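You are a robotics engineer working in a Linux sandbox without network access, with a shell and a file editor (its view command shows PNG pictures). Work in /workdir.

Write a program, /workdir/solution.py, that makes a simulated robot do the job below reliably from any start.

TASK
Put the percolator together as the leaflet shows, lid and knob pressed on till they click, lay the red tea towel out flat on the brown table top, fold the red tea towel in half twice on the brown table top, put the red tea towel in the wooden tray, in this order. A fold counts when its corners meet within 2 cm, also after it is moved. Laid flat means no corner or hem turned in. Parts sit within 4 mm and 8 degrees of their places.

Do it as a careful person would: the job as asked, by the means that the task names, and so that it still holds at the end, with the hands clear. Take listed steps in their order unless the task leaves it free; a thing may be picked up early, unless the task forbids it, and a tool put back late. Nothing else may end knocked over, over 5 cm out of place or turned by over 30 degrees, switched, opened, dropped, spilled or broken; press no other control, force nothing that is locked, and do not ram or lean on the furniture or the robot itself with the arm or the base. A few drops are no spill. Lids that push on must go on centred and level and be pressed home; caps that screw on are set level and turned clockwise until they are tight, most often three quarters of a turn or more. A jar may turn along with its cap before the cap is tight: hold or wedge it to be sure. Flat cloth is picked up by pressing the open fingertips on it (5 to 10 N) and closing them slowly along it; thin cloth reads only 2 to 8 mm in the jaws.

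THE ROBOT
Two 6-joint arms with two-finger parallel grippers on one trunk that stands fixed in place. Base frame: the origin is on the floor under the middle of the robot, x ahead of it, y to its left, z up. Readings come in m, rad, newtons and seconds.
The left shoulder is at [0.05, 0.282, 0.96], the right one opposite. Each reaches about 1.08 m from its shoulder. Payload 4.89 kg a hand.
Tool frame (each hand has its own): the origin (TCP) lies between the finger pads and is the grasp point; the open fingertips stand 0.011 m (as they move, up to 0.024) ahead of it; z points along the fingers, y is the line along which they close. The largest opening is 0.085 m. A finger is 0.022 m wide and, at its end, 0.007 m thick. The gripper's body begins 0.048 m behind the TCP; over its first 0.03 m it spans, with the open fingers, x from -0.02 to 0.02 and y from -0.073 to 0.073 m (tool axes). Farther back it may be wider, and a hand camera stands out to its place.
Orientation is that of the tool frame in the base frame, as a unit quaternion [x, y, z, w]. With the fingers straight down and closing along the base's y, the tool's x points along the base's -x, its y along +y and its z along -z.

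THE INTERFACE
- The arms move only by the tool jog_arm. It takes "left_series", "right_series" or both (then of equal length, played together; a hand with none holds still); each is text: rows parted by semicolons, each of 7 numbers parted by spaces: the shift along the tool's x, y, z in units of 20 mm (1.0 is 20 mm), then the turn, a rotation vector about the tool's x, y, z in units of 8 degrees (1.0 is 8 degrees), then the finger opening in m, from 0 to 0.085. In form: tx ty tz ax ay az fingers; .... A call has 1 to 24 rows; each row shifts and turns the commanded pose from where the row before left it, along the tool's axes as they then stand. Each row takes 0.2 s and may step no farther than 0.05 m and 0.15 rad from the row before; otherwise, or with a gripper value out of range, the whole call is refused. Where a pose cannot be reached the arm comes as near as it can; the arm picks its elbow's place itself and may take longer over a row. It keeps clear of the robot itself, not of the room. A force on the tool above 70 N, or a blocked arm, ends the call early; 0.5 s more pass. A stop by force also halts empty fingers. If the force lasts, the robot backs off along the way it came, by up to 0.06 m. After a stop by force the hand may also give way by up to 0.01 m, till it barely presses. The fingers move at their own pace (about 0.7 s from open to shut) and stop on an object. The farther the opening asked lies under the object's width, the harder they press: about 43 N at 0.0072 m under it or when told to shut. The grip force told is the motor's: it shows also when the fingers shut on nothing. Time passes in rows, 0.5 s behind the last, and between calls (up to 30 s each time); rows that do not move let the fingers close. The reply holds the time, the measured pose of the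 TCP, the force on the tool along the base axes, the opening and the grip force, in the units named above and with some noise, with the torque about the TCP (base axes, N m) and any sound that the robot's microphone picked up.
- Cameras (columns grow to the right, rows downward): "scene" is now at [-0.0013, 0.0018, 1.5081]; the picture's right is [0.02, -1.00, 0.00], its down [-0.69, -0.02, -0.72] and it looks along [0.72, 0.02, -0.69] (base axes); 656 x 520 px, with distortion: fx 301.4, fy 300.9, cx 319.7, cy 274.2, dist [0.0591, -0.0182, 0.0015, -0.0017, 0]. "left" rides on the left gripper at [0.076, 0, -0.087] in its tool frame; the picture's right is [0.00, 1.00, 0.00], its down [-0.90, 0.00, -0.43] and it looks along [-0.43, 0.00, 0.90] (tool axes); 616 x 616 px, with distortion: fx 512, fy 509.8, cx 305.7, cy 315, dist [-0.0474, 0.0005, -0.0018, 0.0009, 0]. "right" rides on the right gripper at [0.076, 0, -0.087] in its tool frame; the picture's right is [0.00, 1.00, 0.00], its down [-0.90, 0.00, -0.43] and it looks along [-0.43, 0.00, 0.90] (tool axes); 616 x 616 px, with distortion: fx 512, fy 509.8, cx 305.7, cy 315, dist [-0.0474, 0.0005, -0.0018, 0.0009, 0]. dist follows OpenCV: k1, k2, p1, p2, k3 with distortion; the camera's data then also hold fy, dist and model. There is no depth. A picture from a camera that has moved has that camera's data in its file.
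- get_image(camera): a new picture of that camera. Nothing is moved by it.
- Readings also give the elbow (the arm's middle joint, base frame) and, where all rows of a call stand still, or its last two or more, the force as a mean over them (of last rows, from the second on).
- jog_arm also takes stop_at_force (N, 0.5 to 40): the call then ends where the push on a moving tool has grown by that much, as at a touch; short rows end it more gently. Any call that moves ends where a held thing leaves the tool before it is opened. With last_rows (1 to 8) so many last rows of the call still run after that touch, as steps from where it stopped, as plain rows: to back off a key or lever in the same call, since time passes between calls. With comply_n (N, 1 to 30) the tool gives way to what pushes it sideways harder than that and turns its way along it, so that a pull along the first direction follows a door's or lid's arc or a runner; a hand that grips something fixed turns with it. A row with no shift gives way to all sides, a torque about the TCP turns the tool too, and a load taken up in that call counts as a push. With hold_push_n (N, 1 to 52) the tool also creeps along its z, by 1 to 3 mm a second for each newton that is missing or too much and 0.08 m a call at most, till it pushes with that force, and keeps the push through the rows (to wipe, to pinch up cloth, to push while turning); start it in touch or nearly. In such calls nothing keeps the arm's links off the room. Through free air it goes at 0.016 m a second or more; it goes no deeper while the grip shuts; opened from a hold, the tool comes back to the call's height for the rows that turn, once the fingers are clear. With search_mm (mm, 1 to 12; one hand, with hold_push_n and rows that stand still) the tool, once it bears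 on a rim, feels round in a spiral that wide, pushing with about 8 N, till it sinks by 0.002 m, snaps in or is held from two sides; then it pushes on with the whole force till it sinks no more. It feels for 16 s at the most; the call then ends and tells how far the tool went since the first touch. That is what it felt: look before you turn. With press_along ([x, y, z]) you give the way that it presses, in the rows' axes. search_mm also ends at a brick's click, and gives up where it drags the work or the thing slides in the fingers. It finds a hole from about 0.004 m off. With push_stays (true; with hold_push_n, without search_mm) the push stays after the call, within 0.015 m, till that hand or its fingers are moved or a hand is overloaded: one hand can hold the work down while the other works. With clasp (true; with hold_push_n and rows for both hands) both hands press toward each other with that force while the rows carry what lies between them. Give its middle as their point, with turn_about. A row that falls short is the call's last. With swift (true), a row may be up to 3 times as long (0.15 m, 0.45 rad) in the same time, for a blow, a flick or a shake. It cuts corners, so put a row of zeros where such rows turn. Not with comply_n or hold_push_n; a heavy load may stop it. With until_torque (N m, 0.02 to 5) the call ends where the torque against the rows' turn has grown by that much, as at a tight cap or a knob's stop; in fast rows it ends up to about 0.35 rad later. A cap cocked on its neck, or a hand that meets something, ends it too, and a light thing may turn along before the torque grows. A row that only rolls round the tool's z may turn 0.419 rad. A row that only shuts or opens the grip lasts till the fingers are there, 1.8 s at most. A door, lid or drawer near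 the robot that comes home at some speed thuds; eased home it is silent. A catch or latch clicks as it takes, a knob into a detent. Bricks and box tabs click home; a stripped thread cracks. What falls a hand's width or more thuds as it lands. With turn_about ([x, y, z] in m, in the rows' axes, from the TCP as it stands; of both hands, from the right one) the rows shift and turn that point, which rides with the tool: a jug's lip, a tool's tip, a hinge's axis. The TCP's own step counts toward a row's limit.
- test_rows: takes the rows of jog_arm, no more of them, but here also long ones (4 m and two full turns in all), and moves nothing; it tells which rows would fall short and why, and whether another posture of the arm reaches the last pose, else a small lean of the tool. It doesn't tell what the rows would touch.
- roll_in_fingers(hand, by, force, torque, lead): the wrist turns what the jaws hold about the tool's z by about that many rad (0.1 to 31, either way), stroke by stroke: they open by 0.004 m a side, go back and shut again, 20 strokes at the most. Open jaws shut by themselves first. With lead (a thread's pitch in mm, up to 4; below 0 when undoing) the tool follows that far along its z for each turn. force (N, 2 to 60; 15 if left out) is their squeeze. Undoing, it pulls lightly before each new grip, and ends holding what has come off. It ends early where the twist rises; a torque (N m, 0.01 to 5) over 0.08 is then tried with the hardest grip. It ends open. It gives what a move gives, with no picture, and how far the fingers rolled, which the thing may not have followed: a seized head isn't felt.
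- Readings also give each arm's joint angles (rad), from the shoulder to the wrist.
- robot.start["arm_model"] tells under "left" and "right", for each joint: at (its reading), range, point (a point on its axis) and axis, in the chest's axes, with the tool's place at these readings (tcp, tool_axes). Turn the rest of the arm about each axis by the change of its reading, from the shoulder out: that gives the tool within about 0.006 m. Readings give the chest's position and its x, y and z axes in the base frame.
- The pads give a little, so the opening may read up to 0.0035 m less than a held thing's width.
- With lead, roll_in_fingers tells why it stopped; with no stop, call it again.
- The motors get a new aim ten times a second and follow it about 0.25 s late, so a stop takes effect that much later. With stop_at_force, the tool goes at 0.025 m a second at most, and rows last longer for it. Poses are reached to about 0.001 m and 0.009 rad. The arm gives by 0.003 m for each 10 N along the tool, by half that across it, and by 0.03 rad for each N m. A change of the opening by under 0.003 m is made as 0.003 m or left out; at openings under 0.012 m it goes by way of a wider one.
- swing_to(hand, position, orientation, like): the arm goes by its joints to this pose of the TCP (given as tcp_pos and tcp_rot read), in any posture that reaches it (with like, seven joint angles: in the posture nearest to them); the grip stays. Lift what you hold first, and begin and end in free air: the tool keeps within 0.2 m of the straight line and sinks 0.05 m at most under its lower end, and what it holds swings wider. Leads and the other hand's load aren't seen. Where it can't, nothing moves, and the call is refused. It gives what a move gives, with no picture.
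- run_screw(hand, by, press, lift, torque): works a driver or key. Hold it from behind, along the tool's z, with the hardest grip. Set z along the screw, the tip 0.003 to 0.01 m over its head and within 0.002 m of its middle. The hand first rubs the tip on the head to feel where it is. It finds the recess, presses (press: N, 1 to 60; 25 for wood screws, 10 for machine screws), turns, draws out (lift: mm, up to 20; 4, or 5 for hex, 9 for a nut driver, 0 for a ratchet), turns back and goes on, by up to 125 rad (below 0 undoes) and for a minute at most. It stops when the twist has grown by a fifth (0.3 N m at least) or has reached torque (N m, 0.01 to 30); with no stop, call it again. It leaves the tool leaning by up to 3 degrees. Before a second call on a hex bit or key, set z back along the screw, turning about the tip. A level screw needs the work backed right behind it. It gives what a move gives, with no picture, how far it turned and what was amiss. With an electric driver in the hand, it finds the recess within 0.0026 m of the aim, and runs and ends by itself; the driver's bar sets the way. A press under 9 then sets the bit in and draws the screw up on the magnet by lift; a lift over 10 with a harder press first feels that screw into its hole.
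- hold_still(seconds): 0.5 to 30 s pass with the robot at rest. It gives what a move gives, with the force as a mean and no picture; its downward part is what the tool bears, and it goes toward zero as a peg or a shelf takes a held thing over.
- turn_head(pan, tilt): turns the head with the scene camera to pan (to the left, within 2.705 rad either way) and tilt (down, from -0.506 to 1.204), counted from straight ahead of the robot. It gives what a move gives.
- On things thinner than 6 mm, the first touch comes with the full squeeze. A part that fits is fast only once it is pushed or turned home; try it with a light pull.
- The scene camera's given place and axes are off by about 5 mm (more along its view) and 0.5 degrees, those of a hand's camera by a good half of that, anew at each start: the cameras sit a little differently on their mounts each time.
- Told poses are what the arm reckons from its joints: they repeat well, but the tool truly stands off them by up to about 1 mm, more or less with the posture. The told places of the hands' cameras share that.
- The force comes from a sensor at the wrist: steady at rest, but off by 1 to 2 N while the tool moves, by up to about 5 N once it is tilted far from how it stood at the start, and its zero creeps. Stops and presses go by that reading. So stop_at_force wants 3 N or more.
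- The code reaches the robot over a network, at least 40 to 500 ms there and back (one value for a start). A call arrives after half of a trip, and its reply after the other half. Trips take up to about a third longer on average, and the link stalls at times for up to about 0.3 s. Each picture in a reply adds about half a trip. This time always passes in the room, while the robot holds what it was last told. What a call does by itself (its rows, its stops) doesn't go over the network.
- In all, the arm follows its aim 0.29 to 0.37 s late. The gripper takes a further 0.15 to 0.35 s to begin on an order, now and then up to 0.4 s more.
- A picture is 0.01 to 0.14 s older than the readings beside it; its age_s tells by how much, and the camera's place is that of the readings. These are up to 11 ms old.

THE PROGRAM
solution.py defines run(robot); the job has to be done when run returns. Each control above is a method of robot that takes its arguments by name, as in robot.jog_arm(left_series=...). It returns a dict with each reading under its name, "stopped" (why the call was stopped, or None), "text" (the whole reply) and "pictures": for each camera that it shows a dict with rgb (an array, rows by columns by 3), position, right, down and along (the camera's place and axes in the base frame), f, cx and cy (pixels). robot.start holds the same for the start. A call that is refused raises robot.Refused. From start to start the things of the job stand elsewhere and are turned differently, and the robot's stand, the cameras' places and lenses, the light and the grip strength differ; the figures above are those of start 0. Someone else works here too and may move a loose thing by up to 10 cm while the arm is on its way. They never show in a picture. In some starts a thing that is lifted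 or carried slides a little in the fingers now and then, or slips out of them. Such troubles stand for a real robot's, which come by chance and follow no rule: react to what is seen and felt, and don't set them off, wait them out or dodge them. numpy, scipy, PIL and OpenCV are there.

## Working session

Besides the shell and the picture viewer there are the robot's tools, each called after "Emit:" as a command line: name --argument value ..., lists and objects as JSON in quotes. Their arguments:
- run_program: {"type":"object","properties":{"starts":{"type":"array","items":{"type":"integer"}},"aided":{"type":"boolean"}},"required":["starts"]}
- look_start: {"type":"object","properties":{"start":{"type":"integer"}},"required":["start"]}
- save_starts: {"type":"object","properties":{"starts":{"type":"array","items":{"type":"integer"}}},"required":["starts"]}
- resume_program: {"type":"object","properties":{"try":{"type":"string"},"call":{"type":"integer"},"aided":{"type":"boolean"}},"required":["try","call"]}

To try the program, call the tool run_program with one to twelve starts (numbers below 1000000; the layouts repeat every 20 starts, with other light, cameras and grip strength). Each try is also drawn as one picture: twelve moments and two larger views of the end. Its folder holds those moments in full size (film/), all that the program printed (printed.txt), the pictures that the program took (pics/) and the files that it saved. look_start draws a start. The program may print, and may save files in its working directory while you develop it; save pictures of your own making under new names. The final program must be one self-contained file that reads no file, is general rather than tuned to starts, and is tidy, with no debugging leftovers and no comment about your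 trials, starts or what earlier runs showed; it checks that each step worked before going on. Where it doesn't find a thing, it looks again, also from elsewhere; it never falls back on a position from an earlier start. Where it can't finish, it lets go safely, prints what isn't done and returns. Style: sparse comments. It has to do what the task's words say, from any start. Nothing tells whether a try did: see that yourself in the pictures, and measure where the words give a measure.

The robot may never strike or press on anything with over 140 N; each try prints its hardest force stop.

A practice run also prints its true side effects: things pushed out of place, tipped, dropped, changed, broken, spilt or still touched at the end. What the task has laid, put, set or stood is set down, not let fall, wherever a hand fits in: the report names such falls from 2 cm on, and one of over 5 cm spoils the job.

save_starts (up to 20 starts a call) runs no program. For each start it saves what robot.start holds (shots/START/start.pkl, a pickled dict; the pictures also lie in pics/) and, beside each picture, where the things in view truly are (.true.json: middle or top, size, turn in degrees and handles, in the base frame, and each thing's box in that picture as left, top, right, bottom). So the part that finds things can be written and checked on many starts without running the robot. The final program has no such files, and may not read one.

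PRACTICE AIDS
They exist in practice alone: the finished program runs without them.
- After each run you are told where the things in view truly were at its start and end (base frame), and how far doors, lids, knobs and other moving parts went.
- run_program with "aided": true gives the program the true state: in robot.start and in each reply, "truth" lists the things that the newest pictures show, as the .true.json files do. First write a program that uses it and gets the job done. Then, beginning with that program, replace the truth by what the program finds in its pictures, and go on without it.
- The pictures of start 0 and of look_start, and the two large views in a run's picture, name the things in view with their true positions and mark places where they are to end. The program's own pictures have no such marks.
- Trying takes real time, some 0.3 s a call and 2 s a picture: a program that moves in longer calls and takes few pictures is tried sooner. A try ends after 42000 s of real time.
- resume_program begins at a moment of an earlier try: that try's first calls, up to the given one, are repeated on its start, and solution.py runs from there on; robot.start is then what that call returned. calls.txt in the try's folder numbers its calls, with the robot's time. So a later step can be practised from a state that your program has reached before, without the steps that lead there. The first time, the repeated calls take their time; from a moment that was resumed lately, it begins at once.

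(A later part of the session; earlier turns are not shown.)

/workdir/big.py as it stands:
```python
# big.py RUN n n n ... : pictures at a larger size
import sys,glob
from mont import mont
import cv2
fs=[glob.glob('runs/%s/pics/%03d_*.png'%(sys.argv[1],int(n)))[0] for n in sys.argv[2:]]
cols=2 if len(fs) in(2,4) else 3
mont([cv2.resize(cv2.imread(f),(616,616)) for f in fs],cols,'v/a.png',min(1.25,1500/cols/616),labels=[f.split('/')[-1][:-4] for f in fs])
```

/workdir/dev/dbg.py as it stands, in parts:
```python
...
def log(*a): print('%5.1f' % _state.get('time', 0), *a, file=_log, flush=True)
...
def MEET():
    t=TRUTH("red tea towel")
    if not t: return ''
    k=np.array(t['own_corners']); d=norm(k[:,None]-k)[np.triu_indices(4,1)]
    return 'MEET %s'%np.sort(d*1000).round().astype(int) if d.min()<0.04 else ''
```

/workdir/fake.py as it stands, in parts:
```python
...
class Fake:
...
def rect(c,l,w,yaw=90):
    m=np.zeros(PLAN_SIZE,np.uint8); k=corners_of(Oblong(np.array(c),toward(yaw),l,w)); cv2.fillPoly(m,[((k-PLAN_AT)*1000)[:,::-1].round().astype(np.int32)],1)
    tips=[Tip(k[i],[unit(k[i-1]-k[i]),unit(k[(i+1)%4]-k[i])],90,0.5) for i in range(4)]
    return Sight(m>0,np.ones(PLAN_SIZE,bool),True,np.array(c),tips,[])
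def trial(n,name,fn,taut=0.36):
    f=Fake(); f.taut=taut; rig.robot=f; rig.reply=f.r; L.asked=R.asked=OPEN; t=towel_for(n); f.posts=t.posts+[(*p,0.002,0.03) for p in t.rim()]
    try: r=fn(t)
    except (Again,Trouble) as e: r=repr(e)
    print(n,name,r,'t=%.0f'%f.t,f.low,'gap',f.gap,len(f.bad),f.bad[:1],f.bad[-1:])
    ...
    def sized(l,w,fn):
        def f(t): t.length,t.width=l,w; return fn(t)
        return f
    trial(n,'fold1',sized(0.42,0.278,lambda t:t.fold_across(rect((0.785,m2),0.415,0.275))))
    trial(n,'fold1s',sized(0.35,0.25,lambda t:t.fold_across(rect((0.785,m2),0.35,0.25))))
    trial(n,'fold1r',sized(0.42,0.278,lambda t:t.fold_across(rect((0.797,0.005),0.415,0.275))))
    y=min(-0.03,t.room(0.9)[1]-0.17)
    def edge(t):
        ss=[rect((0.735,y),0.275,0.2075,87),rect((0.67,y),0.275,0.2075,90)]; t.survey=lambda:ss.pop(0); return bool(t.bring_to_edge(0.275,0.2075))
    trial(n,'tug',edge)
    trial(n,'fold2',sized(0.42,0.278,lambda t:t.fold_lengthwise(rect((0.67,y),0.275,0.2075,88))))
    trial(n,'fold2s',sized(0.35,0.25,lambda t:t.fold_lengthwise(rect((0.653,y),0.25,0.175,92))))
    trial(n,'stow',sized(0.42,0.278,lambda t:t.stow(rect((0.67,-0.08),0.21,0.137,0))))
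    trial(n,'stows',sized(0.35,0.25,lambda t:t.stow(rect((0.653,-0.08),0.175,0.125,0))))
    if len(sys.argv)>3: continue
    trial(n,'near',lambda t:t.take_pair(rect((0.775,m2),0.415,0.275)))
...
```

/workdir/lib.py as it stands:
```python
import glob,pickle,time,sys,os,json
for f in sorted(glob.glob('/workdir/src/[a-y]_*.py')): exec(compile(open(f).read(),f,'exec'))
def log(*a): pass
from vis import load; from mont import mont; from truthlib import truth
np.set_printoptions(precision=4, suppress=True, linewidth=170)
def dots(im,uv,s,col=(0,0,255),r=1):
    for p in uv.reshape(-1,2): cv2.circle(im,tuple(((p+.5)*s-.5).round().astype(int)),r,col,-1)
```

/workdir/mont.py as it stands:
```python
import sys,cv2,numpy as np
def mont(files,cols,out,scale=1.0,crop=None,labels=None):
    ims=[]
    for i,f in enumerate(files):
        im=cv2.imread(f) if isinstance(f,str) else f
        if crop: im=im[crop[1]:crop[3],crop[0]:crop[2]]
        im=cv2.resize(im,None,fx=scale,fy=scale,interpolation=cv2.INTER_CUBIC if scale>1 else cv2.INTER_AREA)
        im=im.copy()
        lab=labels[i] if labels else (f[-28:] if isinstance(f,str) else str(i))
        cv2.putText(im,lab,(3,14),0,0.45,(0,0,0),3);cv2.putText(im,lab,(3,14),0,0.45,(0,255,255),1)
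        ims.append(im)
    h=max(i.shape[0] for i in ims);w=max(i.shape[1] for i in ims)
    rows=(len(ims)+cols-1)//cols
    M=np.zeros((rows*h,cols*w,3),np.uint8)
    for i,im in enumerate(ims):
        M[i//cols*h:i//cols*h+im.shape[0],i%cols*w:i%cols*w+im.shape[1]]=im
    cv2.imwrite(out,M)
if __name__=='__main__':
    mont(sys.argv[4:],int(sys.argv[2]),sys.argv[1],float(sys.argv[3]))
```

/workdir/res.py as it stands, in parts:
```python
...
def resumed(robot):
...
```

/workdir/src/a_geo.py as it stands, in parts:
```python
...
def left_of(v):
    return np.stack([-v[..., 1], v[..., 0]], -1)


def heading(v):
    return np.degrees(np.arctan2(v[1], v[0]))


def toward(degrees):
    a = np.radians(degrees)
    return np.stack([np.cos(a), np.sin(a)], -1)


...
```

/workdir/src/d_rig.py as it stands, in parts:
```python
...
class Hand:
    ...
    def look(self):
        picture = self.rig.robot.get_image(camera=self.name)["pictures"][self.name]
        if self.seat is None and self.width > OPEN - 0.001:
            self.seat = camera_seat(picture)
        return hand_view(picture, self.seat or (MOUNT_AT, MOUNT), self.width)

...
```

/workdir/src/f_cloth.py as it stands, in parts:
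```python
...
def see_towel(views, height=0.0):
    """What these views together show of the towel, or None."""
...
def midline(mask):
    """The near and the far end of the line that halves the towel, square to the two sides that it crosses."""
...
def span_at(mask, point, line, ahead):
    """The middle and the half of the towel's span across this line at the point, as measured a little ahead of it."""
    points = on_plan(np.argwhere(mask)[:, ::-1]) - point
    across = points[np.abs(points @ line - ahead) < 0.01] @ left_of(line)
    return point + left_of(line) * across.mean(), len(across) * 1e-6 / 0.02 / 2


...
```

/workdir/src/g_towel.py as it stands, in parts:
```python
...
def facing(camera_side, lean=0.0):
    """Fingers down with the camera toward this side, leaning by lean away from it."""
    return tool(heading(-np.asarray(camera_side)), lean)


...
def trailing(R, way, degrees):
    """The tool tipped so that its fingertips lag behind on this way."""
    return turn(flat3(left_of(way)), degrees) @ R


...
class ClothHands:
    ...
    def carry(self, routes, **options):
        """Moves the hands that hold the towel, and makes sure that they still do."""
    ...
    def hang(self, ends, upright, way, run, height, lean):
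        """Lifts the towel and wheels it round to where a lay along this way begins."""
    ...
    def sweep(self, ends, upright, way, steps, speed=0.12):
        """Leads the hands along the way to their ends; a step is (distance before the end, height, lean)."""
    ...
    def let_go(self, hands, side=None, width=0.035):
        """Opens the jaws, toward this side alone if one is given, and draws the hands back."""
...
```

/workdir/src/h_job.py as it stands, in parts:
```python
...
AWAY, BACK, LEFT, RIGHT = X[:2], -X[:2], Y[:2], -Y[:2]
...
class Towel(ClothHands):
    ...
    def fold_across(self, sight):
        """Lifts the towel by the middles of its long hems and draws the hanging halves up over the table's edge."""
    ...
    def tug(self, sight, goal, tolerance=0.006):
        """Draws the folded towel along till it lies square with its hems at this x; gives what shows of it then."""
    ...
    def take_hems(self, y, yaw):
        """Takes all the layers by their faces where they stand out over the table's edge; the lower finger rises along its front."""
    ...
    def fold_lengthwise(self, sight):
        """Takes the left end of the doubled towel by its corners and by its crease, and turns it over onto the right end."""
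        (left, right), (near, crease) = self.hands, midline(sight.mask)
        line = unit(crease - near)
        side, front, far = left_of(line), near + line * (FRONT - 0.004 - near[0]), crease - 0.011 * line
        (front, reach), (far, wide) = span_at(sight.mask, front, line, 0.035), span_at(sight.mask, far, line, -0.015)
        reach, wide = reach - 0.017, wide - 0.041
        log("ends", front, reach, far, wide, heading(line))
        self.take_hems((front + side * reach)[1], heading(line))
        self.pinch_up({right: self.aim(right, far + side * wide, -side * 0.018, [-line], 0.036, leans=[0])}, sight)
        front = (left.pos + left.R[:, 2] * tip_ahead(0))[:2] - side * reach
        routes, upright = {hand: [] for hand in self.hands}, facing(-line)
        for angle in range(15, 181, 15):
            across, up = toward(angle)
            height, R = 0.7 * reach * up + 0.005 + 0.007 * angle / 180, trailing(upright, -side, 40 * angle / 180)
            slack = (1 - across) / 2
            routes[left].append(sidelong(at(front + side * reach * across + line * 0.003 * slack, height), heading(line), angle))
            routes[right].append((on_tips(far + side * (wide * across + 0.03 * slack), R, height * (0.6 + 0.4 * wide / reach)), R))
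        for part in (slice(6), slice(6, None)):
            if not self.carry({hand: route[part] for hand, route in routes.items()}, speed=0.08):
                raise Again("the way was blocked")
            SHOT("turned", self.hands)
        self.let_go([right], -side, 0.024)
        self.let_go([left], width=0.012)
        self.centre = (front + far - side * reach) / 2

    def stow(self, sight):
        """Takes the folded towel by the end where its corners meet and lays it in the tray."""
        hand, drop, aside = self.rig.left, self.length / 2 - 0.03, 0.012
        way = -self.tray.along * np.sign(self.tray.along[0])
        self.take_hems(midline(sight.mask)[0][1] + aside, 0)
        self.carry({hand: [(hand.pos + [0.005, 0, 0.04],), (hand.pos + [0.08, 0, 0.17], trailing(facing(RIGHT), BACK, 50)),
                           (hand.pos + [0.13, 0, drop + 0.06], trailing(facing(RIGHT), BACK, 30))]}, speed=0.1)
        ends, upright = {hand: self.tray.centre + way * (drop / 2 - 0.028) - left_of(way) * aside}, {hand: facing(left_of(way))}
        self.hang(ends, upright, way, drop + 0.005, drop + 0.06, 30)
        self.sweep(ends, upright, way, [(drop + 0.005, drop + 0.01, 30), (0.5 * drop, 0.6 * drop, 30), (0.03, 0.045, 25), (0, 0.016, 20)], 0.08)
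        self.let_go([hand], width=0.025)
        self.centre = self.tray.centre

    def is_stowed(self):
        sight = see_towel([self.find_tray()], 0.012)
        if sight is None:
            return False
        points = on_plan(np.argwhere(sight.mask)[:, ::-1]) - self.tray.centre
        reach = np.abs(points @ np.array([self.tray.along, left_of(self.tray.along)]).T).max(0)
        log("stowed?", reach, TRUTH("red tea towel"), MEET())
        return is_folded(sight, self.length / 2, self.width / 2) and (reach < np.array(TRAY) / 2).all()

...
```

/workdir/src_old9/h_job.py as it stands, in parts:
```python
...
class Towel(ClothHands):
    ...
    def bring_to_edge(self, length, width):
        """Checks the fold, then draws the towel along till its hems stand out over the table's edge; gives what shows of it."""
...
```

```bash
cd /workdir; python3 - <<'E'
s=open('src/h_job.py').read()
a=s.index('    def stow(self'); b=s.index('    def is_stowed(self')
s=s[:a]+'''    def stow(self, sight):
        """Takes the folded towel where its four corners meet, and lays it in the tray along its diagonal."""
        hand, along = self.rig.left, self.tray.along * np.sign(self.tray.along[0])
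        middle, half = span_at(sight.mask, midline(sight.mask)[0], AWAY, 0.02)
        self.take_hems(middle[1] - half + 0.022, 0)
        self.carry({hand: [(hand.pos + [0.005, 0, 0.04],), (hand.pos + [0.07, 0.035, 0.17], trailing(facing(toward(-60), -30), toward(210), 55)),
                           (hand.pos + [0.12, 0.07, 0.25], trailing(facing(toward(-60), -30), toward(210), 35))]}, speed=0.1)
        way = toward(heading(along) + 210)
        ends, upright = {hand: self.tray.centre - 0.07 * along - 0.043 * left_of(along)}, {hand: facing(left_of(way), -30)}
        self.hang(ends, upright, way, 0.19, 0.27, 35)
        self.sweep(ends, upright, way, [(0.195, 0.22, 35), (0.11, 0.135, 35), (0.035, 0.05, 30), (0, 0.018, 30)], 0.08)
        self.let_go([hand], width=0.02)
        self.centre = self.tray.centre

'''+s[b:]
open('src/h_job.py','w').write(s)
s=open('fake.py').read()
s=s.replace("t.survey=lambda:ss.pop(0); return bool(t.bring_to_edge(0.275,0.2075))","t.survey=lambda:ss.pop(0); t.depth=0.2075; return bool(t.tug(ss.pop(0),0.567))")
s=s.replace("    trial(n,'fold1s',sized(0.35,0.25,lambda t:t.fold_across(rect((0.785,m2),0.35,0.25))))\n","")
s=s.replace("    trial(n,'fold2s',sized(0.35,0.25,lambda t:t.fold_lengthwise(rect((0.653,y),0.25,0.175,92))))\n","")
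s=s.replace("    trial(n,'stows',sized(0.35,0.25,lambda t:t.stow(rect((0.653,-0.08),0.175,0.125,0))))\n","")
s=s.replace("def trial(n,name,fn,taut=0.36):\n","def trial(n,name,fn,taut=0.36):\n    if os.environ.get('ONLY') and name not in os.environ['ONLY'].split(): return\n")
open('fake.py','w').write(s)
E
ONLY=stow python3 fake.py $(seq 0 19) | cut -c1-220
cat > dev/x5.py <<'E'
def run(robot):
    rig,pot,towel=resumed(robot); towel.length,towel.width=0.42,0.28; towel.centre=np.array([0.69,-0.097]); towel.depth=0.21
    try:
        towel.stow(see_towel([rig.left.look(),rig.right.look()]))
        log('stowed', towel.is_stowed())
    except Again as e: log('AGAIN', e)
E
python3 res.py 010_start55 dev/x5.py
```

```text
0 stow None t=31 (0.009, 'left', [0.752, 0.416, 0.786], -75) gap (0.24, 19, 5, 17) 0 [] []
1 stow None t=32 (0.009, 'left', [0.841, 0.44, 0.786], -73) gap (0.24, 19, 5, 17) 0 [] []
2 stow None t=31 (0.009, 'left', [0.751, 0.457, 0.786], -104) gap (0.24, 19, 5, 17) 0 [] []
3 stow None t=30 (0.009, 'left', [0.797, 0.323, 0.786], -78) gap (0.24, 19, 5, 17) 0 [] []
4 stow None t=31 (0.009, 'left', [0.819, 0.401, 0.786], -97) gap (0.24, 19, 5, 17) 0 [] []
5 stow None t=31 (0.009, 'left', [0.803, 0.348, 0.786], -45) gap (0.24, 19, 5, 17) 0 [] []
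6 stow None t=32 (0.009, 'left', [0.843, 0.497, 0.786], -101) gap (0.24, 19, 5, 17) 0 [] []
7 stow None t=30 (0.009, 'left', [0.757, 0.44, 0.786], -106) gap (0.24, 19, 5, 17) 0 [] []
8 stow None t=32 (0.009, 'left', [0.865, 0.407, 0.786], -58) gap (0.24, 19, 5, 17) 0 [] []
9 stow None t=30 (0.009, 'left', [0.78, 0.294, 0.786], -75) gap (0.24, 19, 5, 17) 0 [] []
10 stow None t=31 (0.009, 'left', [0.842, 0.422, 0.786], -105) gap (0.24, 19, 5, 17) 0 [] []
11 stow None t=32 (0.009, 'left', [0.756, 0.422, 0.786], -56) gap (0.24, 19, 5, 17) 0 [] []
12 stow None t=32 (0.009, 'left', [0.877, 0.356, 0.786], -49) gap (0.24, 19, 5, 17) 0 [] []
13 stow None t=31 (0.009, 'left', [0.728, 0.464, 0.786], -101) gap (0.24, 19, 5, 17) 0 [] []
14 stow None t=30 (0.009, 'left', [0.749, 0.352, 0.786], -84) gap (0.24, 19, 5, 17) 0 [] []
15 stow None t=31 (0.009, 'left', [0.717, 0.389, 0.786], -72) gap (0.24, 19, 5, 17) 0 [] []
16 stow None t=31 (0.009, 'left', [0.832, 0.291, 0.786], -50) gap (0.24, 19, 5, 17) 0 [] []
17 stow None t=30 (0.009, 'left', [0.735, 0.367, 0.786], -77) gap (0.24, 19, 5, 17) 0 [] []
18 stow None t=31 (0.009, 'left', [0.742, 0.446, 0.786], -89) gap (0.24, 19, 5, 17) 0 [] []
19 stow None t=32 (0.009, 'left', [0.832, 0.461, 0.786], -55) gap (0.24, 19, 5, 17) 0 [] []
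```

Emit:
resume_program --try "035_start55" --call 262 --aided true

```text
start 55: the program ran to its end; ended at 516 s after 21 calls; force stops 0; side effects: none; picture: runs/036_start55/film.png
truly, at the start (base frame, m): percolator pot middle [0.802, -0.204, 0.802], turned 174.0 degrees; pump stem middle [0.657, 0.053, 0.798], turned -151.0 degrees; grounds basket middle [0.888, -0.45, 0.759], turned -70.0 degrees; spreader disc middle [0.685, -0.053, 0.747], turned 28.0 degrees; percolator lid middle [0.725, -0.394, 0.754], turned 33.0 degrees; lid knob middle [0.671, -0.207, 0.753], turned -172.0 degrees; red tea towel middle [0.901, 0.158, 0.759], its own corners [[0.801, 0.152, 0.741], [0.894, 0.202, 0.741], [1.053, 0.233, 0.741], [0.909, 0.085, 0.741]], 28% lying open; brown table top top [0.91, 0.1, 0.74], turned -90.0 degrees; wooden tray inside top [0.802, 0.432, 0.744], turned -86.0 degrees
truly, at the end (base frame, m): percolator pot middle [0.802, -0.459, 0.802], turned 173.0 degrees; percolator lid middle [0.804, -0.46, 0.873], turned 46.0 degrees; lid knob middle [0.804, -0.46, 0.89], turned -177.0 degrees; red tea towel middle [0.787, 0.43, 0.748], its own corners [[0.697, 0.355, 0.748], [0.69, 0.361, 0.748], [0.688, 0.364, 0.753], [0.696, 0.357, 0.746]], 26% lying open; brown table top top [0.91, 0.1, 0.74], turned -90.0 degrees; wooden tray inside top [0.802, 0.432, 0.744], turned -86.0 degrees; wooden tray middle [0.802, 0.432, 0.755], turned -86.0 degrees
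```

```bash
cd /workdir; cat > sl.sh <<'E'
#!/bin/bash
# sl.sh RUN [cols]: short log
grep -v "  pic " /workdir/runs/$1/log.txt | sed -e "s/'lies_open.*MEET/MEET/" -e "s/np.float64//g" -e "s/{'own_corners'://" -e "s/array//g" | cut -c1-${2:-280}
E
chmod +x sl.sh; ./sl.sh 036_start55; ls runs/036_start55/pics/*.png | tr '\n' ' ' | sed 's#runs/036_start55/pics/##g'
```

```text
484.7 round [(([ 0.5932, -0.1399,  0.7433]), 85.2, ([ 1., -2., -3.]))]  [[0.575, -0.16, 0.726], [0.571, -0.153, 0.72], [0.566, -0.154, 0.724], [0.578, -0.155, 0.724]], MEET [ 6  6  8 10 11 12]
488.9 gripped [(([ 0.5725, -0.1393,  0.7515]), 4.0, ([ 2., -3.,  0.]))]  [[0.567, -0.157, 0.752], [0.557, -0.15, 0.755], [0.554, -0.153, 0.757], [0.571, -0.152, 0.75]], MEET [ 5  7 13 14 15 18]
500.2 hung [(([0.8775, 0.4931, 1.0328]), 4.0)]  [[0.878, 0.477, 1.043], [0.87, 0.486, 1.047], [0.869, 0.484, 1.051], [0.879, 0.481, 1.037]], MEET [ 5  7 13 14 14 17]
505.9 down [(([0.7185, 0.3886, 0.785 ]), 4.0, ([ 1., -0.,  0.]))]  [[0.719, 0.374, 0.796], [0.712, 0.382, 0.8], [0.711, 0.381, 0.804], [0.72, 0.377, 0.79]], MEET [ 4  7 11 13 14 17]
508.4 opened [(([0.7183, 0.3888, 0.7844]), 20.4, ([ 1., -2., -2.]))]  [[0.717, 0.373, 0.793], [0.71, 0.38, 0.796], [0.709, 0.379, 0.8], [0.717, 0.375, 0.787]], MEET [ 4  6 10 12 12 16]
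515.9 tray [0.813 0.426] 0.4427725672721863 Oblong(centre=([0.7981, 0.4323]), along=([0.9975, 0.0704]), length=0.286, width=0.216) 0.5375
515.9 stowed? [0.1142 0.0716]  [[0.697, 0.355, 0.748], [0.69, 0.361, 0.748], [0.688, 0.364, 0.753], [0.696, 0.357, 0.746]], MEET [ 3  6  7  9 13 14]
515.9 folded? [ 5.8559 -1.5622] 0.9380030944113825
515.9 stowed True
308_left.png 309_right.png 314_left.png 317_left.png 321_scene.png 323_left.png 325_left.png 328_left.png 
```

```bash
cd /workdir; python3 big.py 036_start55 317 321 323 328
```

```text
(no output)
```

View /workdir/v/a.png

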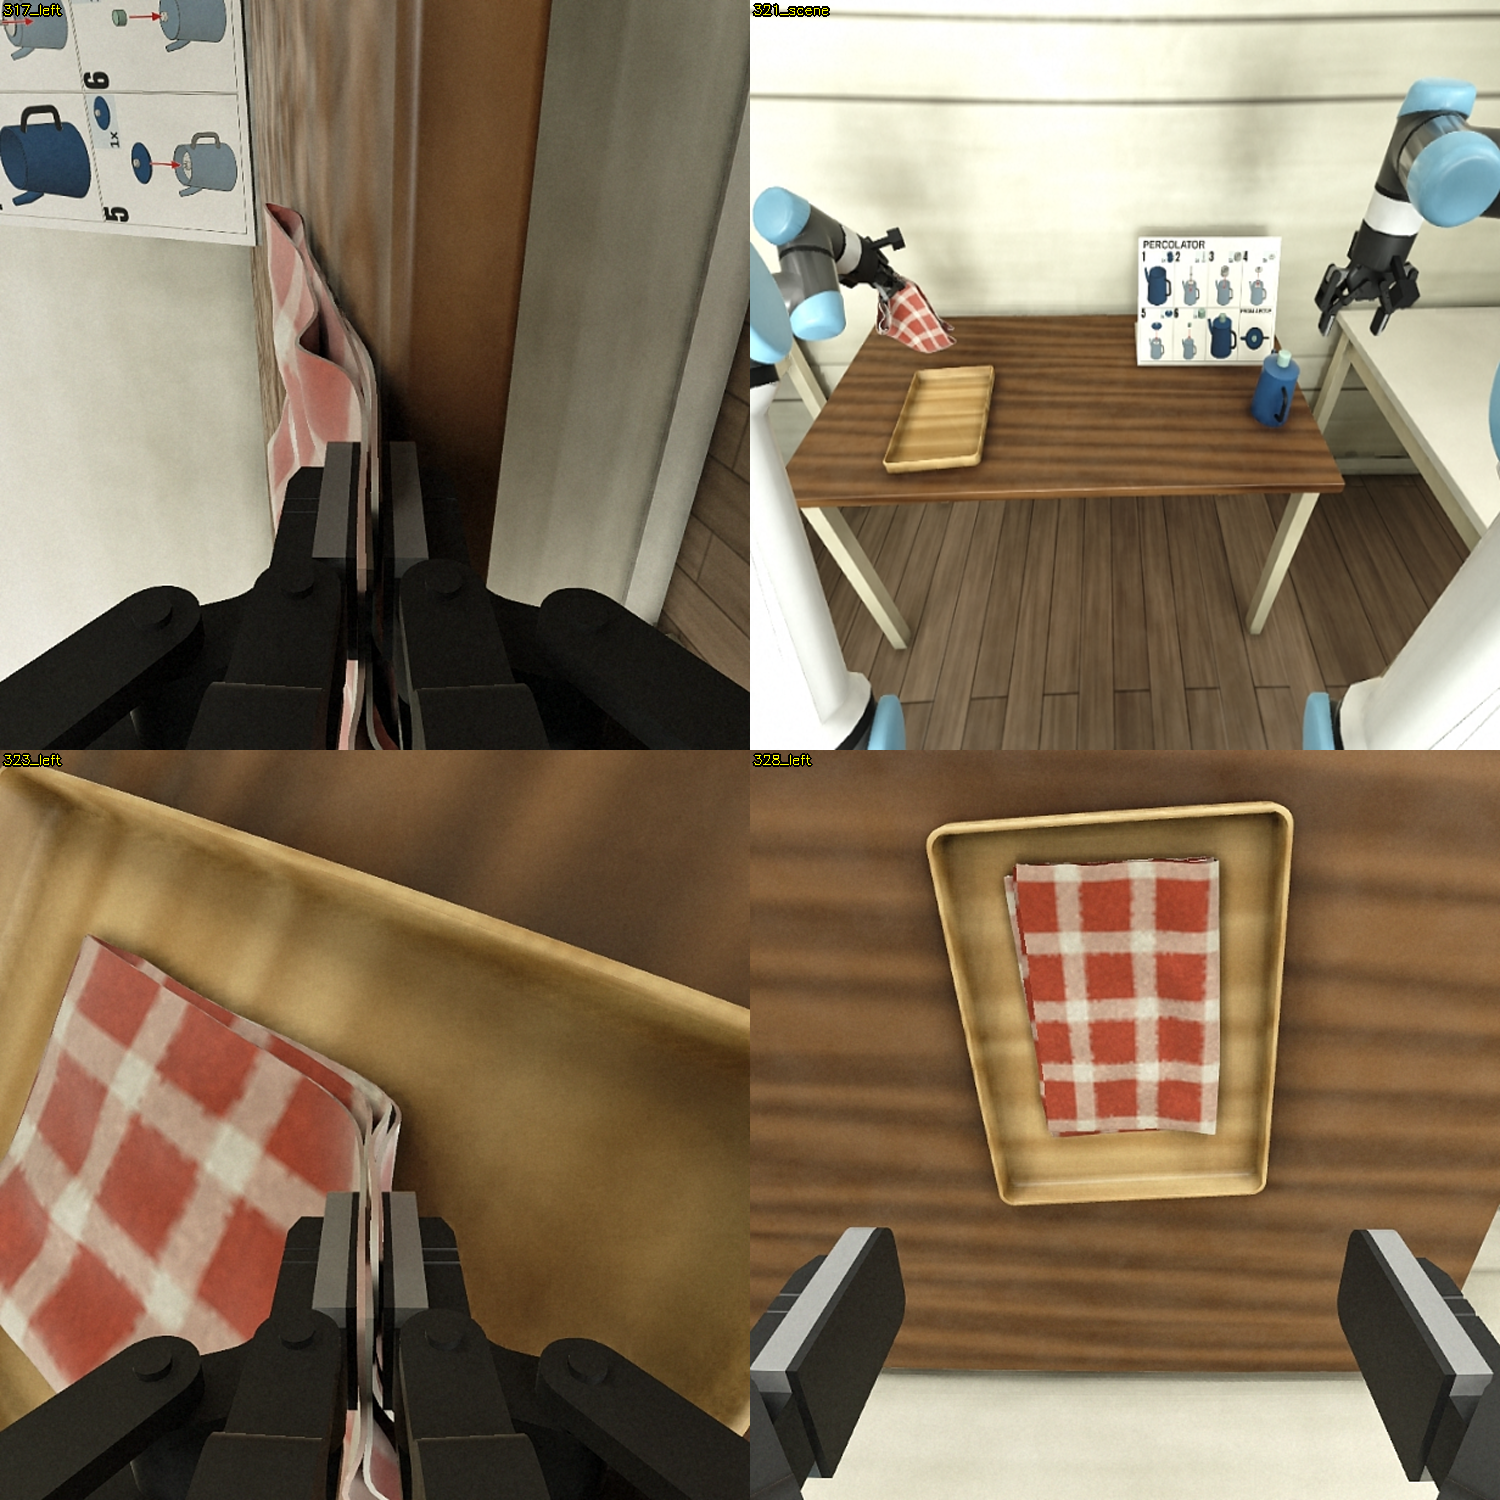

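```bash
cd /workdir; python3 - <<'E'
s=open('src/h_job.py').read()
s=s.replace("line * 0.003 * slack","line * 0.009 * slack").replace("far + side * (wide * across + 0.03 * slack), R","far + side * (wide * across + 0.03 * slack) + line * 0.005 * slack, R")
open('src/h_job.py','w').write(s)
E
for s in 100 101 102 104 105 106 107 108 109 110; do echo "--- $s"; grep -E "^ *[0-9.]+ (==|taut|covered|AGAIN|flat\?|STATE|folded)" runs/033_start$s/log.txt | sed -e "s/np.float64//g" -e "s/array//g" -e "s/Oblong.*length=//" | awk '{printf "%s | ", substr($0,1,($2=="=="?22:($2=="taut"?16:($2=="flat?"?24:($2=="AGAIN"?34:18)))))} END{print ""}'; done
```

```text
--- 100
 13.0 == pump stem |  37.0 == basket |  60.8 == spreader disc |  83.6 == lid | 114.3 == knob | 169.6 STATE [0.849 | 179.0 flat? no (0.278570 | 214.2 flat? no (0.338332 | 214.2 == first [0.8448 | 256.1 == second [ 0.81 | 295.4 taut 0.449 | 300.1 covered 0.55 | 310.2 == second [0.721 | 343.4 taut 0.381 | 347.9 covered 0.80 | 357.9 == second [ 0.68 | 396.2 taut 0.442 | 400.8 covered 0.26 | 410.7 == second [0.737 | 444.1 taut 0.378 | 448.6 covered 0.98 | 459.7 flat? no (0.422605 | 459.7 == pair [0.69    | 
--- 101
  2.7 == pump stem |  24.4 == basket |  45.4 == spreader disc |  65.2 == lid |  87.7 == knob | 140.3 STATE [0.849 | 148.5 flat? no (0.293221 | 180.6 flat? no (0.283251 | 180.6 == first [ 0.758 | 216.1 == second [0.749 | 249.6 taut 0.434 | 253.9 covered 0.33 | 262.5 == second [ 0.70 | 291.9 taut 0.364 | 296.2 covered 0.13 | 304.8 == second [0.843 | 326.6 AGAIN the way was blocked | 335.7 == second [ 0.93 | 365.6 taut 0.363 | 369.9 covered 0.07 | 378.5 == second [0.869 | 403.5 AGAIN the way was blocked | 421.1 flat? no (0.415990 | 457.2 flat? no (0.402084 | 457.2 == first [0.736  | 
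--- 102
  2.9 == pump stem |  26.1 == basket |  60.0 == spreader disc |  81.7 == lid | 109.3 == knob | 163.3 STATE [0.850 | 172.9 flat? no (0.254943 | 172.9 == first [0.7649 | 214.9 == second [ 0.78 | 255.5 taut 0.403 | 260.2 covered 0.07 | 270.5 == second [0.725 | 309.2 taut 0.449 | 313.8 covered 0.50 | 324.1 == second [ 0.70 | 356.9 taut 0.364 | 361.5 covered 0.10 | 371.8 == second [0.749 | 415.5 taut 0.449 | 420.1 covered 0.28 | 430.5 == second [ 0.76 | 464.7 taut 0.373 | 469.2 covered 0.14 | 
--- 104
 11.8 == pump stem |  31.9 == basket |  53.9 == spreader disc |  73.7 == lid |  96.5 == knob | 154.3 STATE [0.850 | 162.6 flat? no (0.258523 | 162.6 == first [0.904  | 208.3 flat? no (0.382941 | 208.3 == first [0.7387 | 249.3 == second [ 0.70 | 280.8 taut 0.337 | 285.2 covered 0.92 | 294.7 flat? no (0.377959 | 294.7 == first [ 0.929 | 333.1 == second [0.867 | 368.5 taut 0.449 | 372.8 covered 0.49 | 391.8 flat? no (0.458526 | 391.8 == first [0.709  | 428.3 == second [ 0.85 | 462.9 taut 0.391 | 467.4 covered 0.10 | 
--- 105
  2.7 == pump stem |  25.4 == basket |  48.0 == spreader disc |  76.2 == lid | 102.5 == knob | 158.4 STATE [0.851 | 166.8 flat? no (0.273342 | 166.8 == first [0.9821 | 213.1 flat? no (0.448),  | 247.8 flat? no (0.457801 | 247.8 == pair [0.8128  | 285.4 taut 0.447 | 289.9 covered 0.37 | 299.1 == second [0.787 | 330.1 taut 0.371 | 334.6 covered 0.16 | 343.9 == second [ 0.71 | 373.1 taut 0.297 | 378.2 covered 0.60 | 397.7 flat? no (0.419777 | 397.7 == first [ 0.670 | 436.8 == second [0.768 | 472.6 taut 0.431 | 
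--- 106
 13.5 == pump stem |  33.3 == basket |  55.4 == spreader disc |  75.2 == lid |  98.1 == knob | 143.3 STATE [0.789 | 151.5 flat? no (0.282347 | 151.5 == first [1.0174 | 190.6 == second [ 0.82 | 226.1 taut 0.448 | 230.5 covered 0.58 | 249.5 flat? no (0.454701 | 249.5 == first [ 0.693 | 286.3 == second [0.750 | 318.2 taut 0.376 | 322.6 covered 1.0 | 331.8 flat? (0.419730736 | 368.5 folded? [-2. | 459.1 folded? [ 4. | 459.1 AGAIN (whole) the fold is no | 467.3 flat? no (0.214960 | 467.3 == first [0.7147 | 
--- 107
  2.7 == pump stem |  27.0 == basket |  74.3 == spreader disc |  96.0 == lid | 119.4 == knob | 169.2 STATE [0.849 | 178.5 flat? no (0.273686 | 178.5 == first [0.8468 | 217.6 == second [ 0.69 | 248.9 taut 0.319 | 253.5 covered 0.48 | 278.6 flat? no (0.369784 | 278.6 == first [ 0.829 | 317.6 == second [0.686 | 348.5 taut 0.299 | 353.1 covered 0.82 | 362.9 == second [ 0.72 | 399.2 taut 0.422 | 403.7 covered 0.20 | 413.4 == second [0.716 | 445.6 taut 0.370 | 450.4 covered 0.92 | 460.9 flat? (0.420424815 | 460.9 == pair [0.6993  | 
--- 108
  2.3 == pump stem |  22.4 == basket |  42.8 == spreader disc |  61.7 == lid |  84.7 == knob | 133.4 STATE [0.849 | 141.7 flat? no (0.294529 | 141.7 == first [0.8615 | 177.3 == second [ 0.85 | 212.0 taut 0.421 | 216.3 covered 0.52 | 225.0 == second [0.711 | 254.3 taut 0.326 | 258.6 covered 0.97 | 267.6 flat? no (0.399156 | 267.6 == pair [0.6952  | 299.8 taut 0.357 | 304.1 covered 0.84 | 312.7 == second [0.705 | 344.9 taut 0.411 | 349.2 covered 0.40 | 357.9 == second [ 0.71 | 387.0 taut 0.376 | 391.3 covered 0.96 | 400.3 flat? (0.421999969 | 447.0 folded? [-4. | 
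--- 109
  3.0 == pump stem |  28.6 == basket |  52.9 == spreader disc |  75.7 == lid | 116.3 == knob | 173.9 STATE [0.850 | 183.7 flat? no (0.251915 | 183.7 == first [0.895  | 225.2 == second [ 0.65 | 257.1 taut 0.274 | 261.8 covered 0.96 | 273.2 flat? no (0.346136 | 273.2 == pair [0.7091  | 309.1 taut 0.305 | 329.9 flat? (0.351200170 | 373.7 folded? [-7. | 
--- 110
  2.7 == pump stem |  27.1 == basket |  51.0 == spreader disc |  73.3 == lid |  98.3 == knob | 161.0 STATE [0.850 | 170.0 flat? no (0.256018 | 170.0 == first [ 0.932 | 209.4 == second [0.654 | 241.6 taut 0.334 | 246.4 covered 0.91 | 256.2 == second [ 0.73 | 293.2 taut 0.441 | 297.7 covered 0.44 | 307.6 == second [0.714 | 338.4 taut 0.338 | 342.9 covered 0.98 | 353.5 flat? no (0.417604 | 353.5 == pair [0.6833  | 390.0 taut 0.376 | 410.6 flat? (0.430814964 | 454.6 folded? [11. | 
```

```bash
cd /workdir; python3 sv.py 033_start100; cp v/a.png v/b.png; python3 sv.py 033_start102
```

```text
(no output)
```

View /workdir/v/b.png

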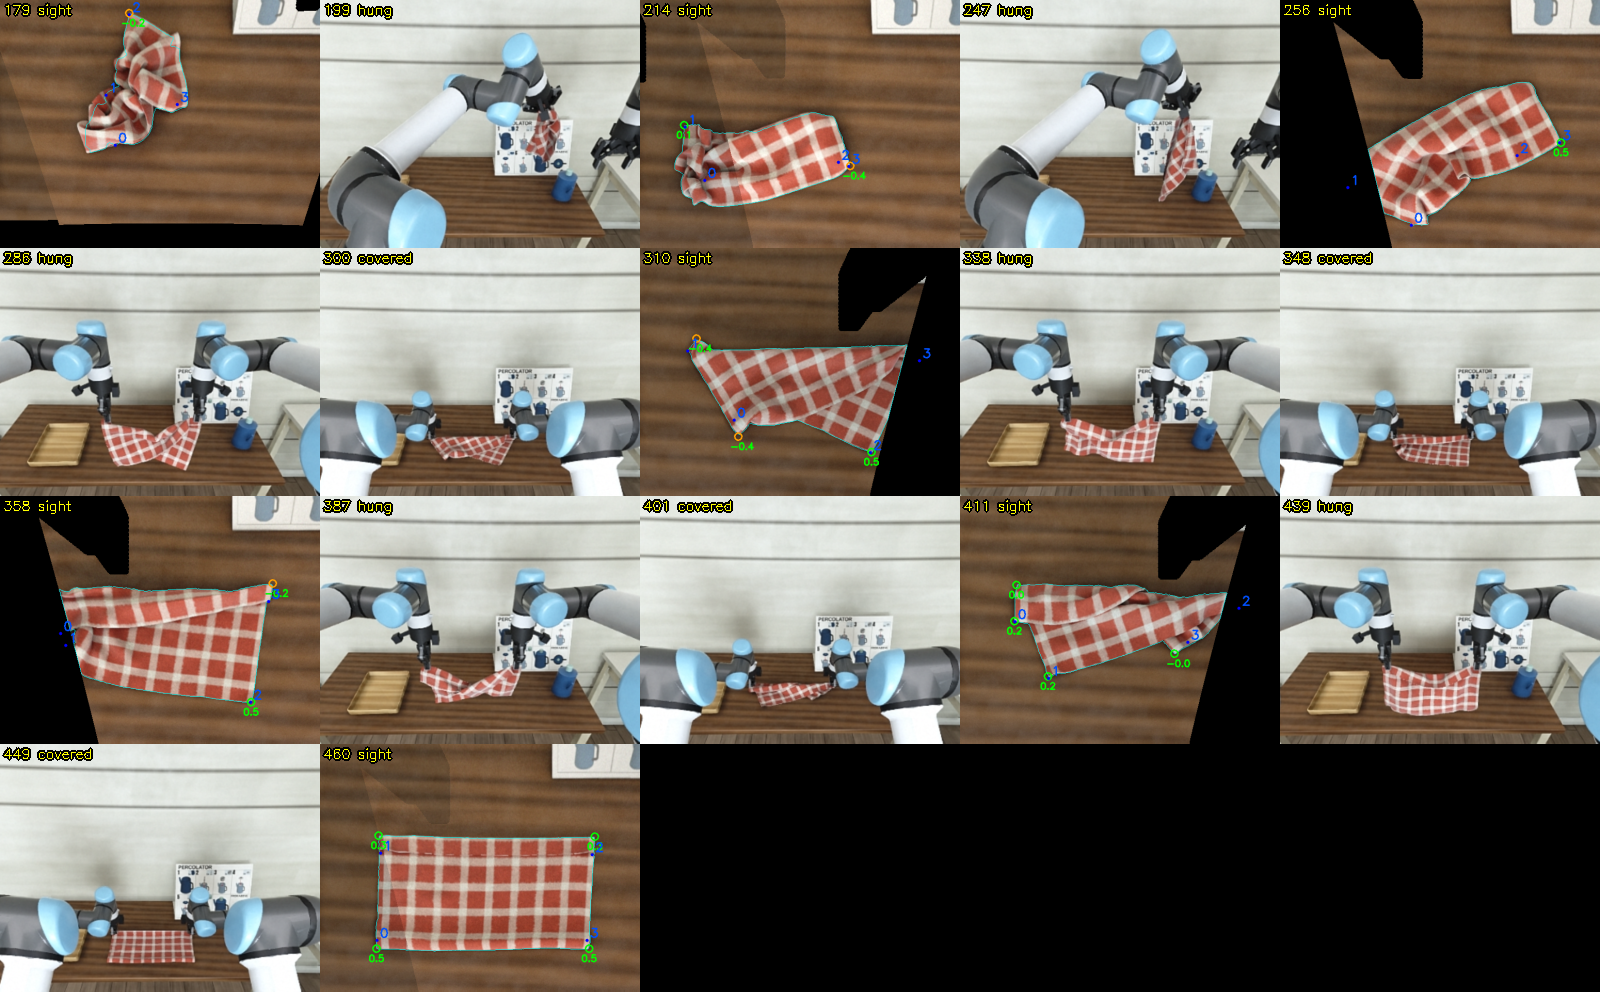

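View /workdir/v/a.png

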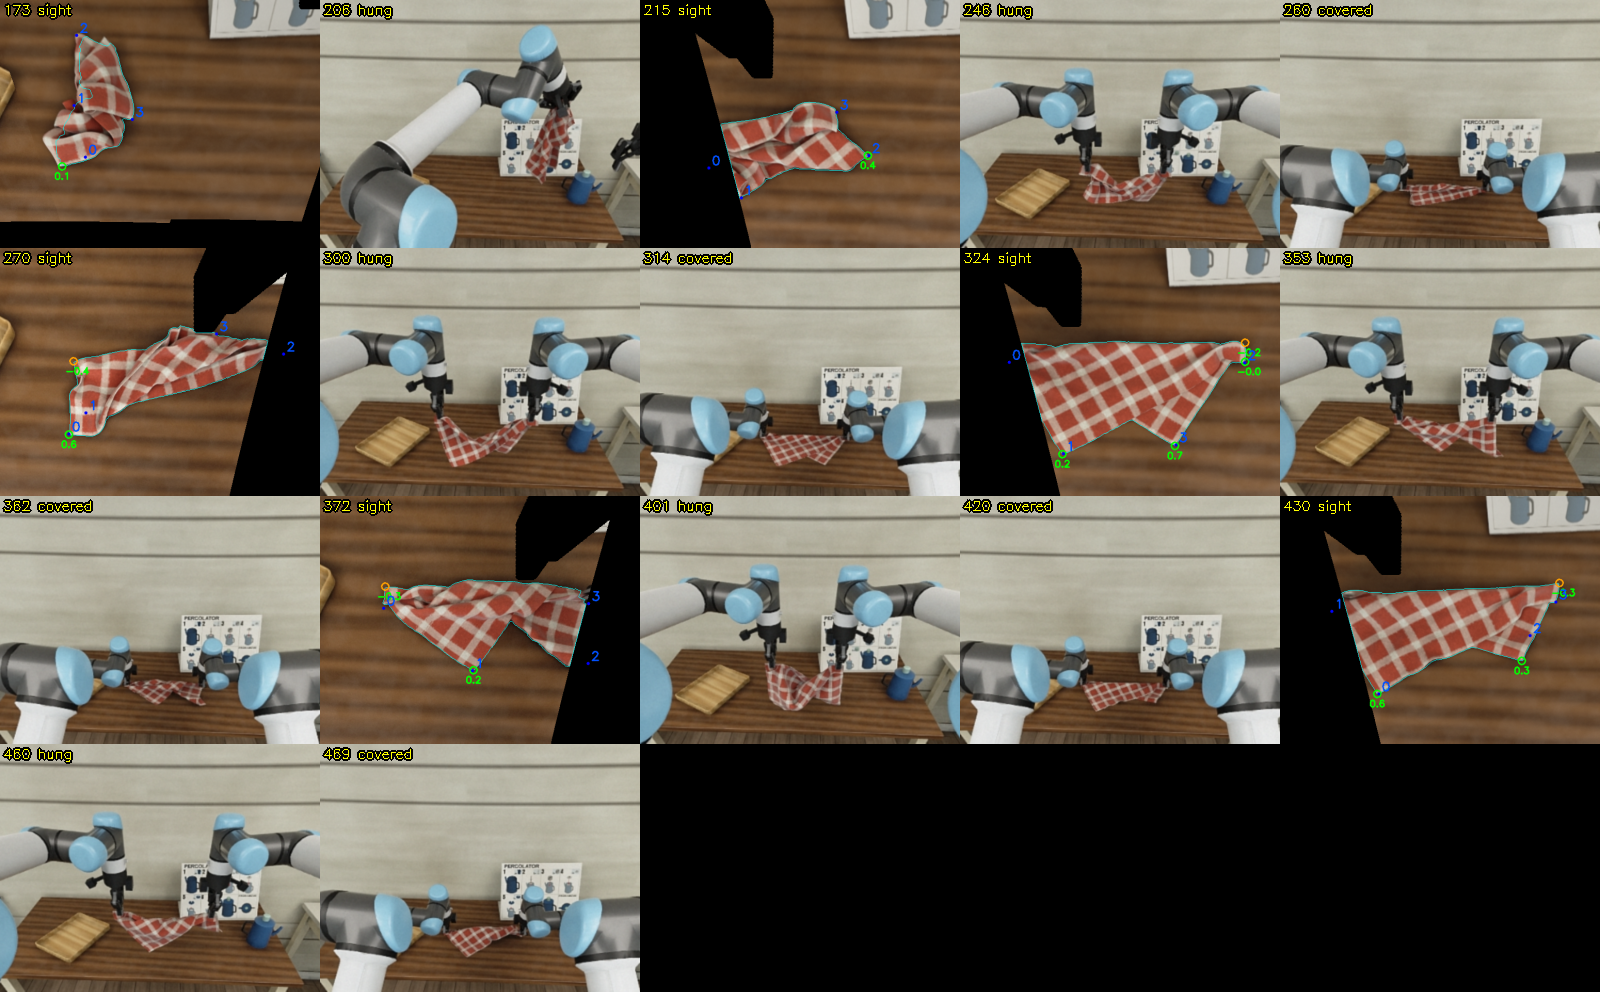

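```bash
cd /workdir; python3 sv.py 033_start110 190 470; cp v/a.png v/b.png; python3 sv.py 033_start108 130 410; for r in 033_start110 033_start106 033_start108; do ./sl.sh $r 330| awk '$1>325' | grep -E "flat\? O|sight|lifted|smoothed|folded" | tail -7; echo; done
```

```text
379.2 lifted [(([0.7393, 0.1748, 0.7712]), 2.4, ([-0.,  0., -0.])), (([ 0.7687, -0.1662,  0.7709]), 2.7, ([-0.,  0., -0.]))]  [[0.725, 0.197, 0.741], [0.853, 0.175, 0.743], [0.903, -0.206, 0.755], [0.761, -0.191, 0.741]], 'lies_open': 0.64, 'top_z': 0.779} 
403.3 smoothed [(([0.6674, 0.1914, 0.7639]), 45.2, ([1., 0., 4.])), (([ 0.6676, -0.1923,  0.7638]), 44.8, ([1., 1., 2.]))]  [[0.642, 0.208, 0.741], [0.911, 0.178, 0.741], [0.898, -0.226, 0.741], [0.644, -0.209, 0.742]], 'lies_open': 0.96, 'top_z': 0.753} 
410.6 sight True [ 0.7715 -0.0107] [([0.899, -0.226], 89, (0.69)), ([0.64, 0.207], 87, (0.58)), ([0.911, 0.181], 97, (0.33)), ([0.642, -0.213], 81, (0.23))]  [[0.641, 0.205, 0.741], [0.911, 0.178, 0.741], [0.898, -0.226, 0.741], [0.64, -0.208, 0.751]], 'lies_open': 0.96, 'top_z': 0.751}
410.6 flat? Oblong(centre=([ 0.7727, -0.0095]), along=([0.0088, 1.    ]), length=(0.4308149643087791), width=(0.2715115145634688)) 0.9491308778323809 [0.4201 0.2724 0.4065 0.2579] [0.0011 0.024  0.0072 0.0124] [87, 97, 89, 81] [-0.002 -0.003 -0.002]
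431.2 lifted [(([ 0.6557, -0.0095,  0.7729]), 2.0, ([1., 1., 0.])), (([ 0.8762, -0.0123,  0.7719]), 2.4, ([0., 1., 0.]))]  [[0.631, 0.181, 0.741], [0.906, 0.171, 0.741], [0.908, -0.202, 0.741], [0.644, -0.195, 0.752]], 'lies_open': 0.91, 'top_z': 0.77} 
454.6 sight True [ 0.7352 -0.0223] [([0.843, 0.117], 88, (0.63)), ([0.634, -0.163], 93, (0.62)), ([0.841, -0.158], 88, (0.61)), ([0.639, 0.117], 107, (-1.14))]  [[0.638, 0.115, 0.742], [0.635, -0.16, 0.741], [0.633, -0.165, 0.742], [0.63, 0.101, 0.751]], 'lies_open': 0.52, 'top_z': 0.754}
454.6 folded? [11.4885  0.5925] 0.951658814291323

368.5 sight True [ 0.7329 -0.0251] [([0.839, 0.095], 90, (0.78)), ([0.627, 0.097], 85, (0.54)), ([0.628, -0.143], 107, (-0.36)), ([0.841, -0.131], 114, (-1.34))]  [[0.625, 0.096, 0.742], [0.629, -0.111, 0.754], [0.64, -0.116, 0.741], [0.626, 0.091, 0.741]], 'lies_open': 0.44, 'top_z': 0.761}
368.5 folded? [-2.3956  6.2569] 0.9667766003834912
383.9 sight True [ 0.6918 -0.0246] [([0.775, 0.097], 89, (0.78)), ([0.779, -0.129], 112, (-1.22))]  [[0.585, 0.095, 0.71], [0.568, -0.111, 0.735], [0.589, -0.117, 0.726], [0.596, 0.088, 0.707]], 'lies_open': 0.41, 'top_z': 0.761}
415.6 lifted [(([ 0.7661, -0.0243,  0.7721]), 5.9, ([0., 0., 0.]))]  [[0.581, 0.089, 0.718], [0.574, -0.109, 0.745], [0.586, -0.116, 0.73], [0.584, 0.089, 0.716]], MEET [  4  20 200 200 205 205]
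459.1 sight True [ 0.7054 -0.0894] [([0.714, 0.045], 94, (0.62)), ([0.764, -0.201], 101, (0.16)), ([0.82, -0.101], 89, (-0.38))]  [[0.637, -0.034, 0.741], [0.588, -0.084, 0.741], [0.71, 0.044, 0.743], [0.695, 0.022, 0.744]], 'lies_open': 0.3, 'top_z': 0.783}
459.1 folded? [ 4.388  89.2401] 0.7152974657943126
467.3 sight True [ 0.7057 -0.0891] [([0.715, 0.045], 94, (0.62)), ([0.764, -0.201], 102, (0.1)), ([0.82, -0.1], 91, (-0.31))]  [[0.637, -0.034, 0.741], [0.588, -0.084, 0.741], [0.71, 0.044, 0.743], [0.695, 0.022, 0.744]], 'lies_open': 0.3, 'top_z': 0.783}

377.6 lifted [(([ 0.776 , -0.1356,  0.7715]), 2.6, ([-0.,  0., -0.]))]  [[0.973, -0.206, 0.741], [0.751, -0.154, 0.746], [0.872, 0.216, 0.741], [0.737, 0.095, 0.747]], 'lies_open': 0.54, 'top_z': 0.777} 
400.3 sight True [ 0.8078 -0.002 ] [([0.685, -0.204], 88, (0.64)), ([0.702, 0.208], 95, (0.62)), ([0.928, 0.21], 86, (0.48)), ([0.927, -0.21], 96, (0.32))]  [[0.684, -0.202, 0.741], [0.888, -0.209, 0.751], [0.871, 0.204, 0.743], [0.701, 0.208, 0.747]], 'lies_open': 0.82, 'top_z': 0.757}
400.3 flat? Oblong(centre=([ 0.806, -0.001]), along=([0., 1.]), length=(0.42199996948242186), width=(0.24399995422363274)) 0.9312507276427142 [0.4126 0.2258 0.4202 0.2424] [0.0181 0.0002 0.002  0.0082] [95, 86, 96, 88] [ 0.     0.021 -0.003]
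425.8 lifted [(([0.7115, 0.0002, 0.7729]), 1.9, ([-1.,  1., -0.])), (([ 0.89  , -0.0039,  0.7725]), 3.2, ([ 0.,  1., -0.]))]  [[0.7, -0.193, 0.741], [0.908, -0.174, 0.756], [0.866, 0.173, 0.743], [0.71, 0.191, 0.747]], 'lies_open': 0.74, 'top_z': 0.763} 
447.0 sight True [ 0.7306 -0.0258] [([0.622, 0.086], 90, (0.66)), ([0.832, 0.087], 96, (0.63)), ([0.645, -0.151], 94, (0.34)), ([0.84, -0.134], 105, (-0.44))]  [[0.624, 0.084, 0.742], [0.643, -0.126, 0.763], [0.656, -0.058, 0.741], [0.624, 0.08, 0.741]], 'lies_open': 0.43, 'top_z': 0.767}
447.0 folded? [-4.6479  1.7522] 0.9407598950804109
462.0 sight True [ 0.6906 -0.0339] [([0.782, 0.073], 95, (0.67)), ([0.77, -0.151], 101, (-0.35))]  [[0.579, 0.084, 0.73], [0.574, -0.125, 0.751], [0.594, -0.06, 0.739], [0.582, 0.08, 0.726]], 'lies_open': 0.41, 'top_z': 0.768}
```

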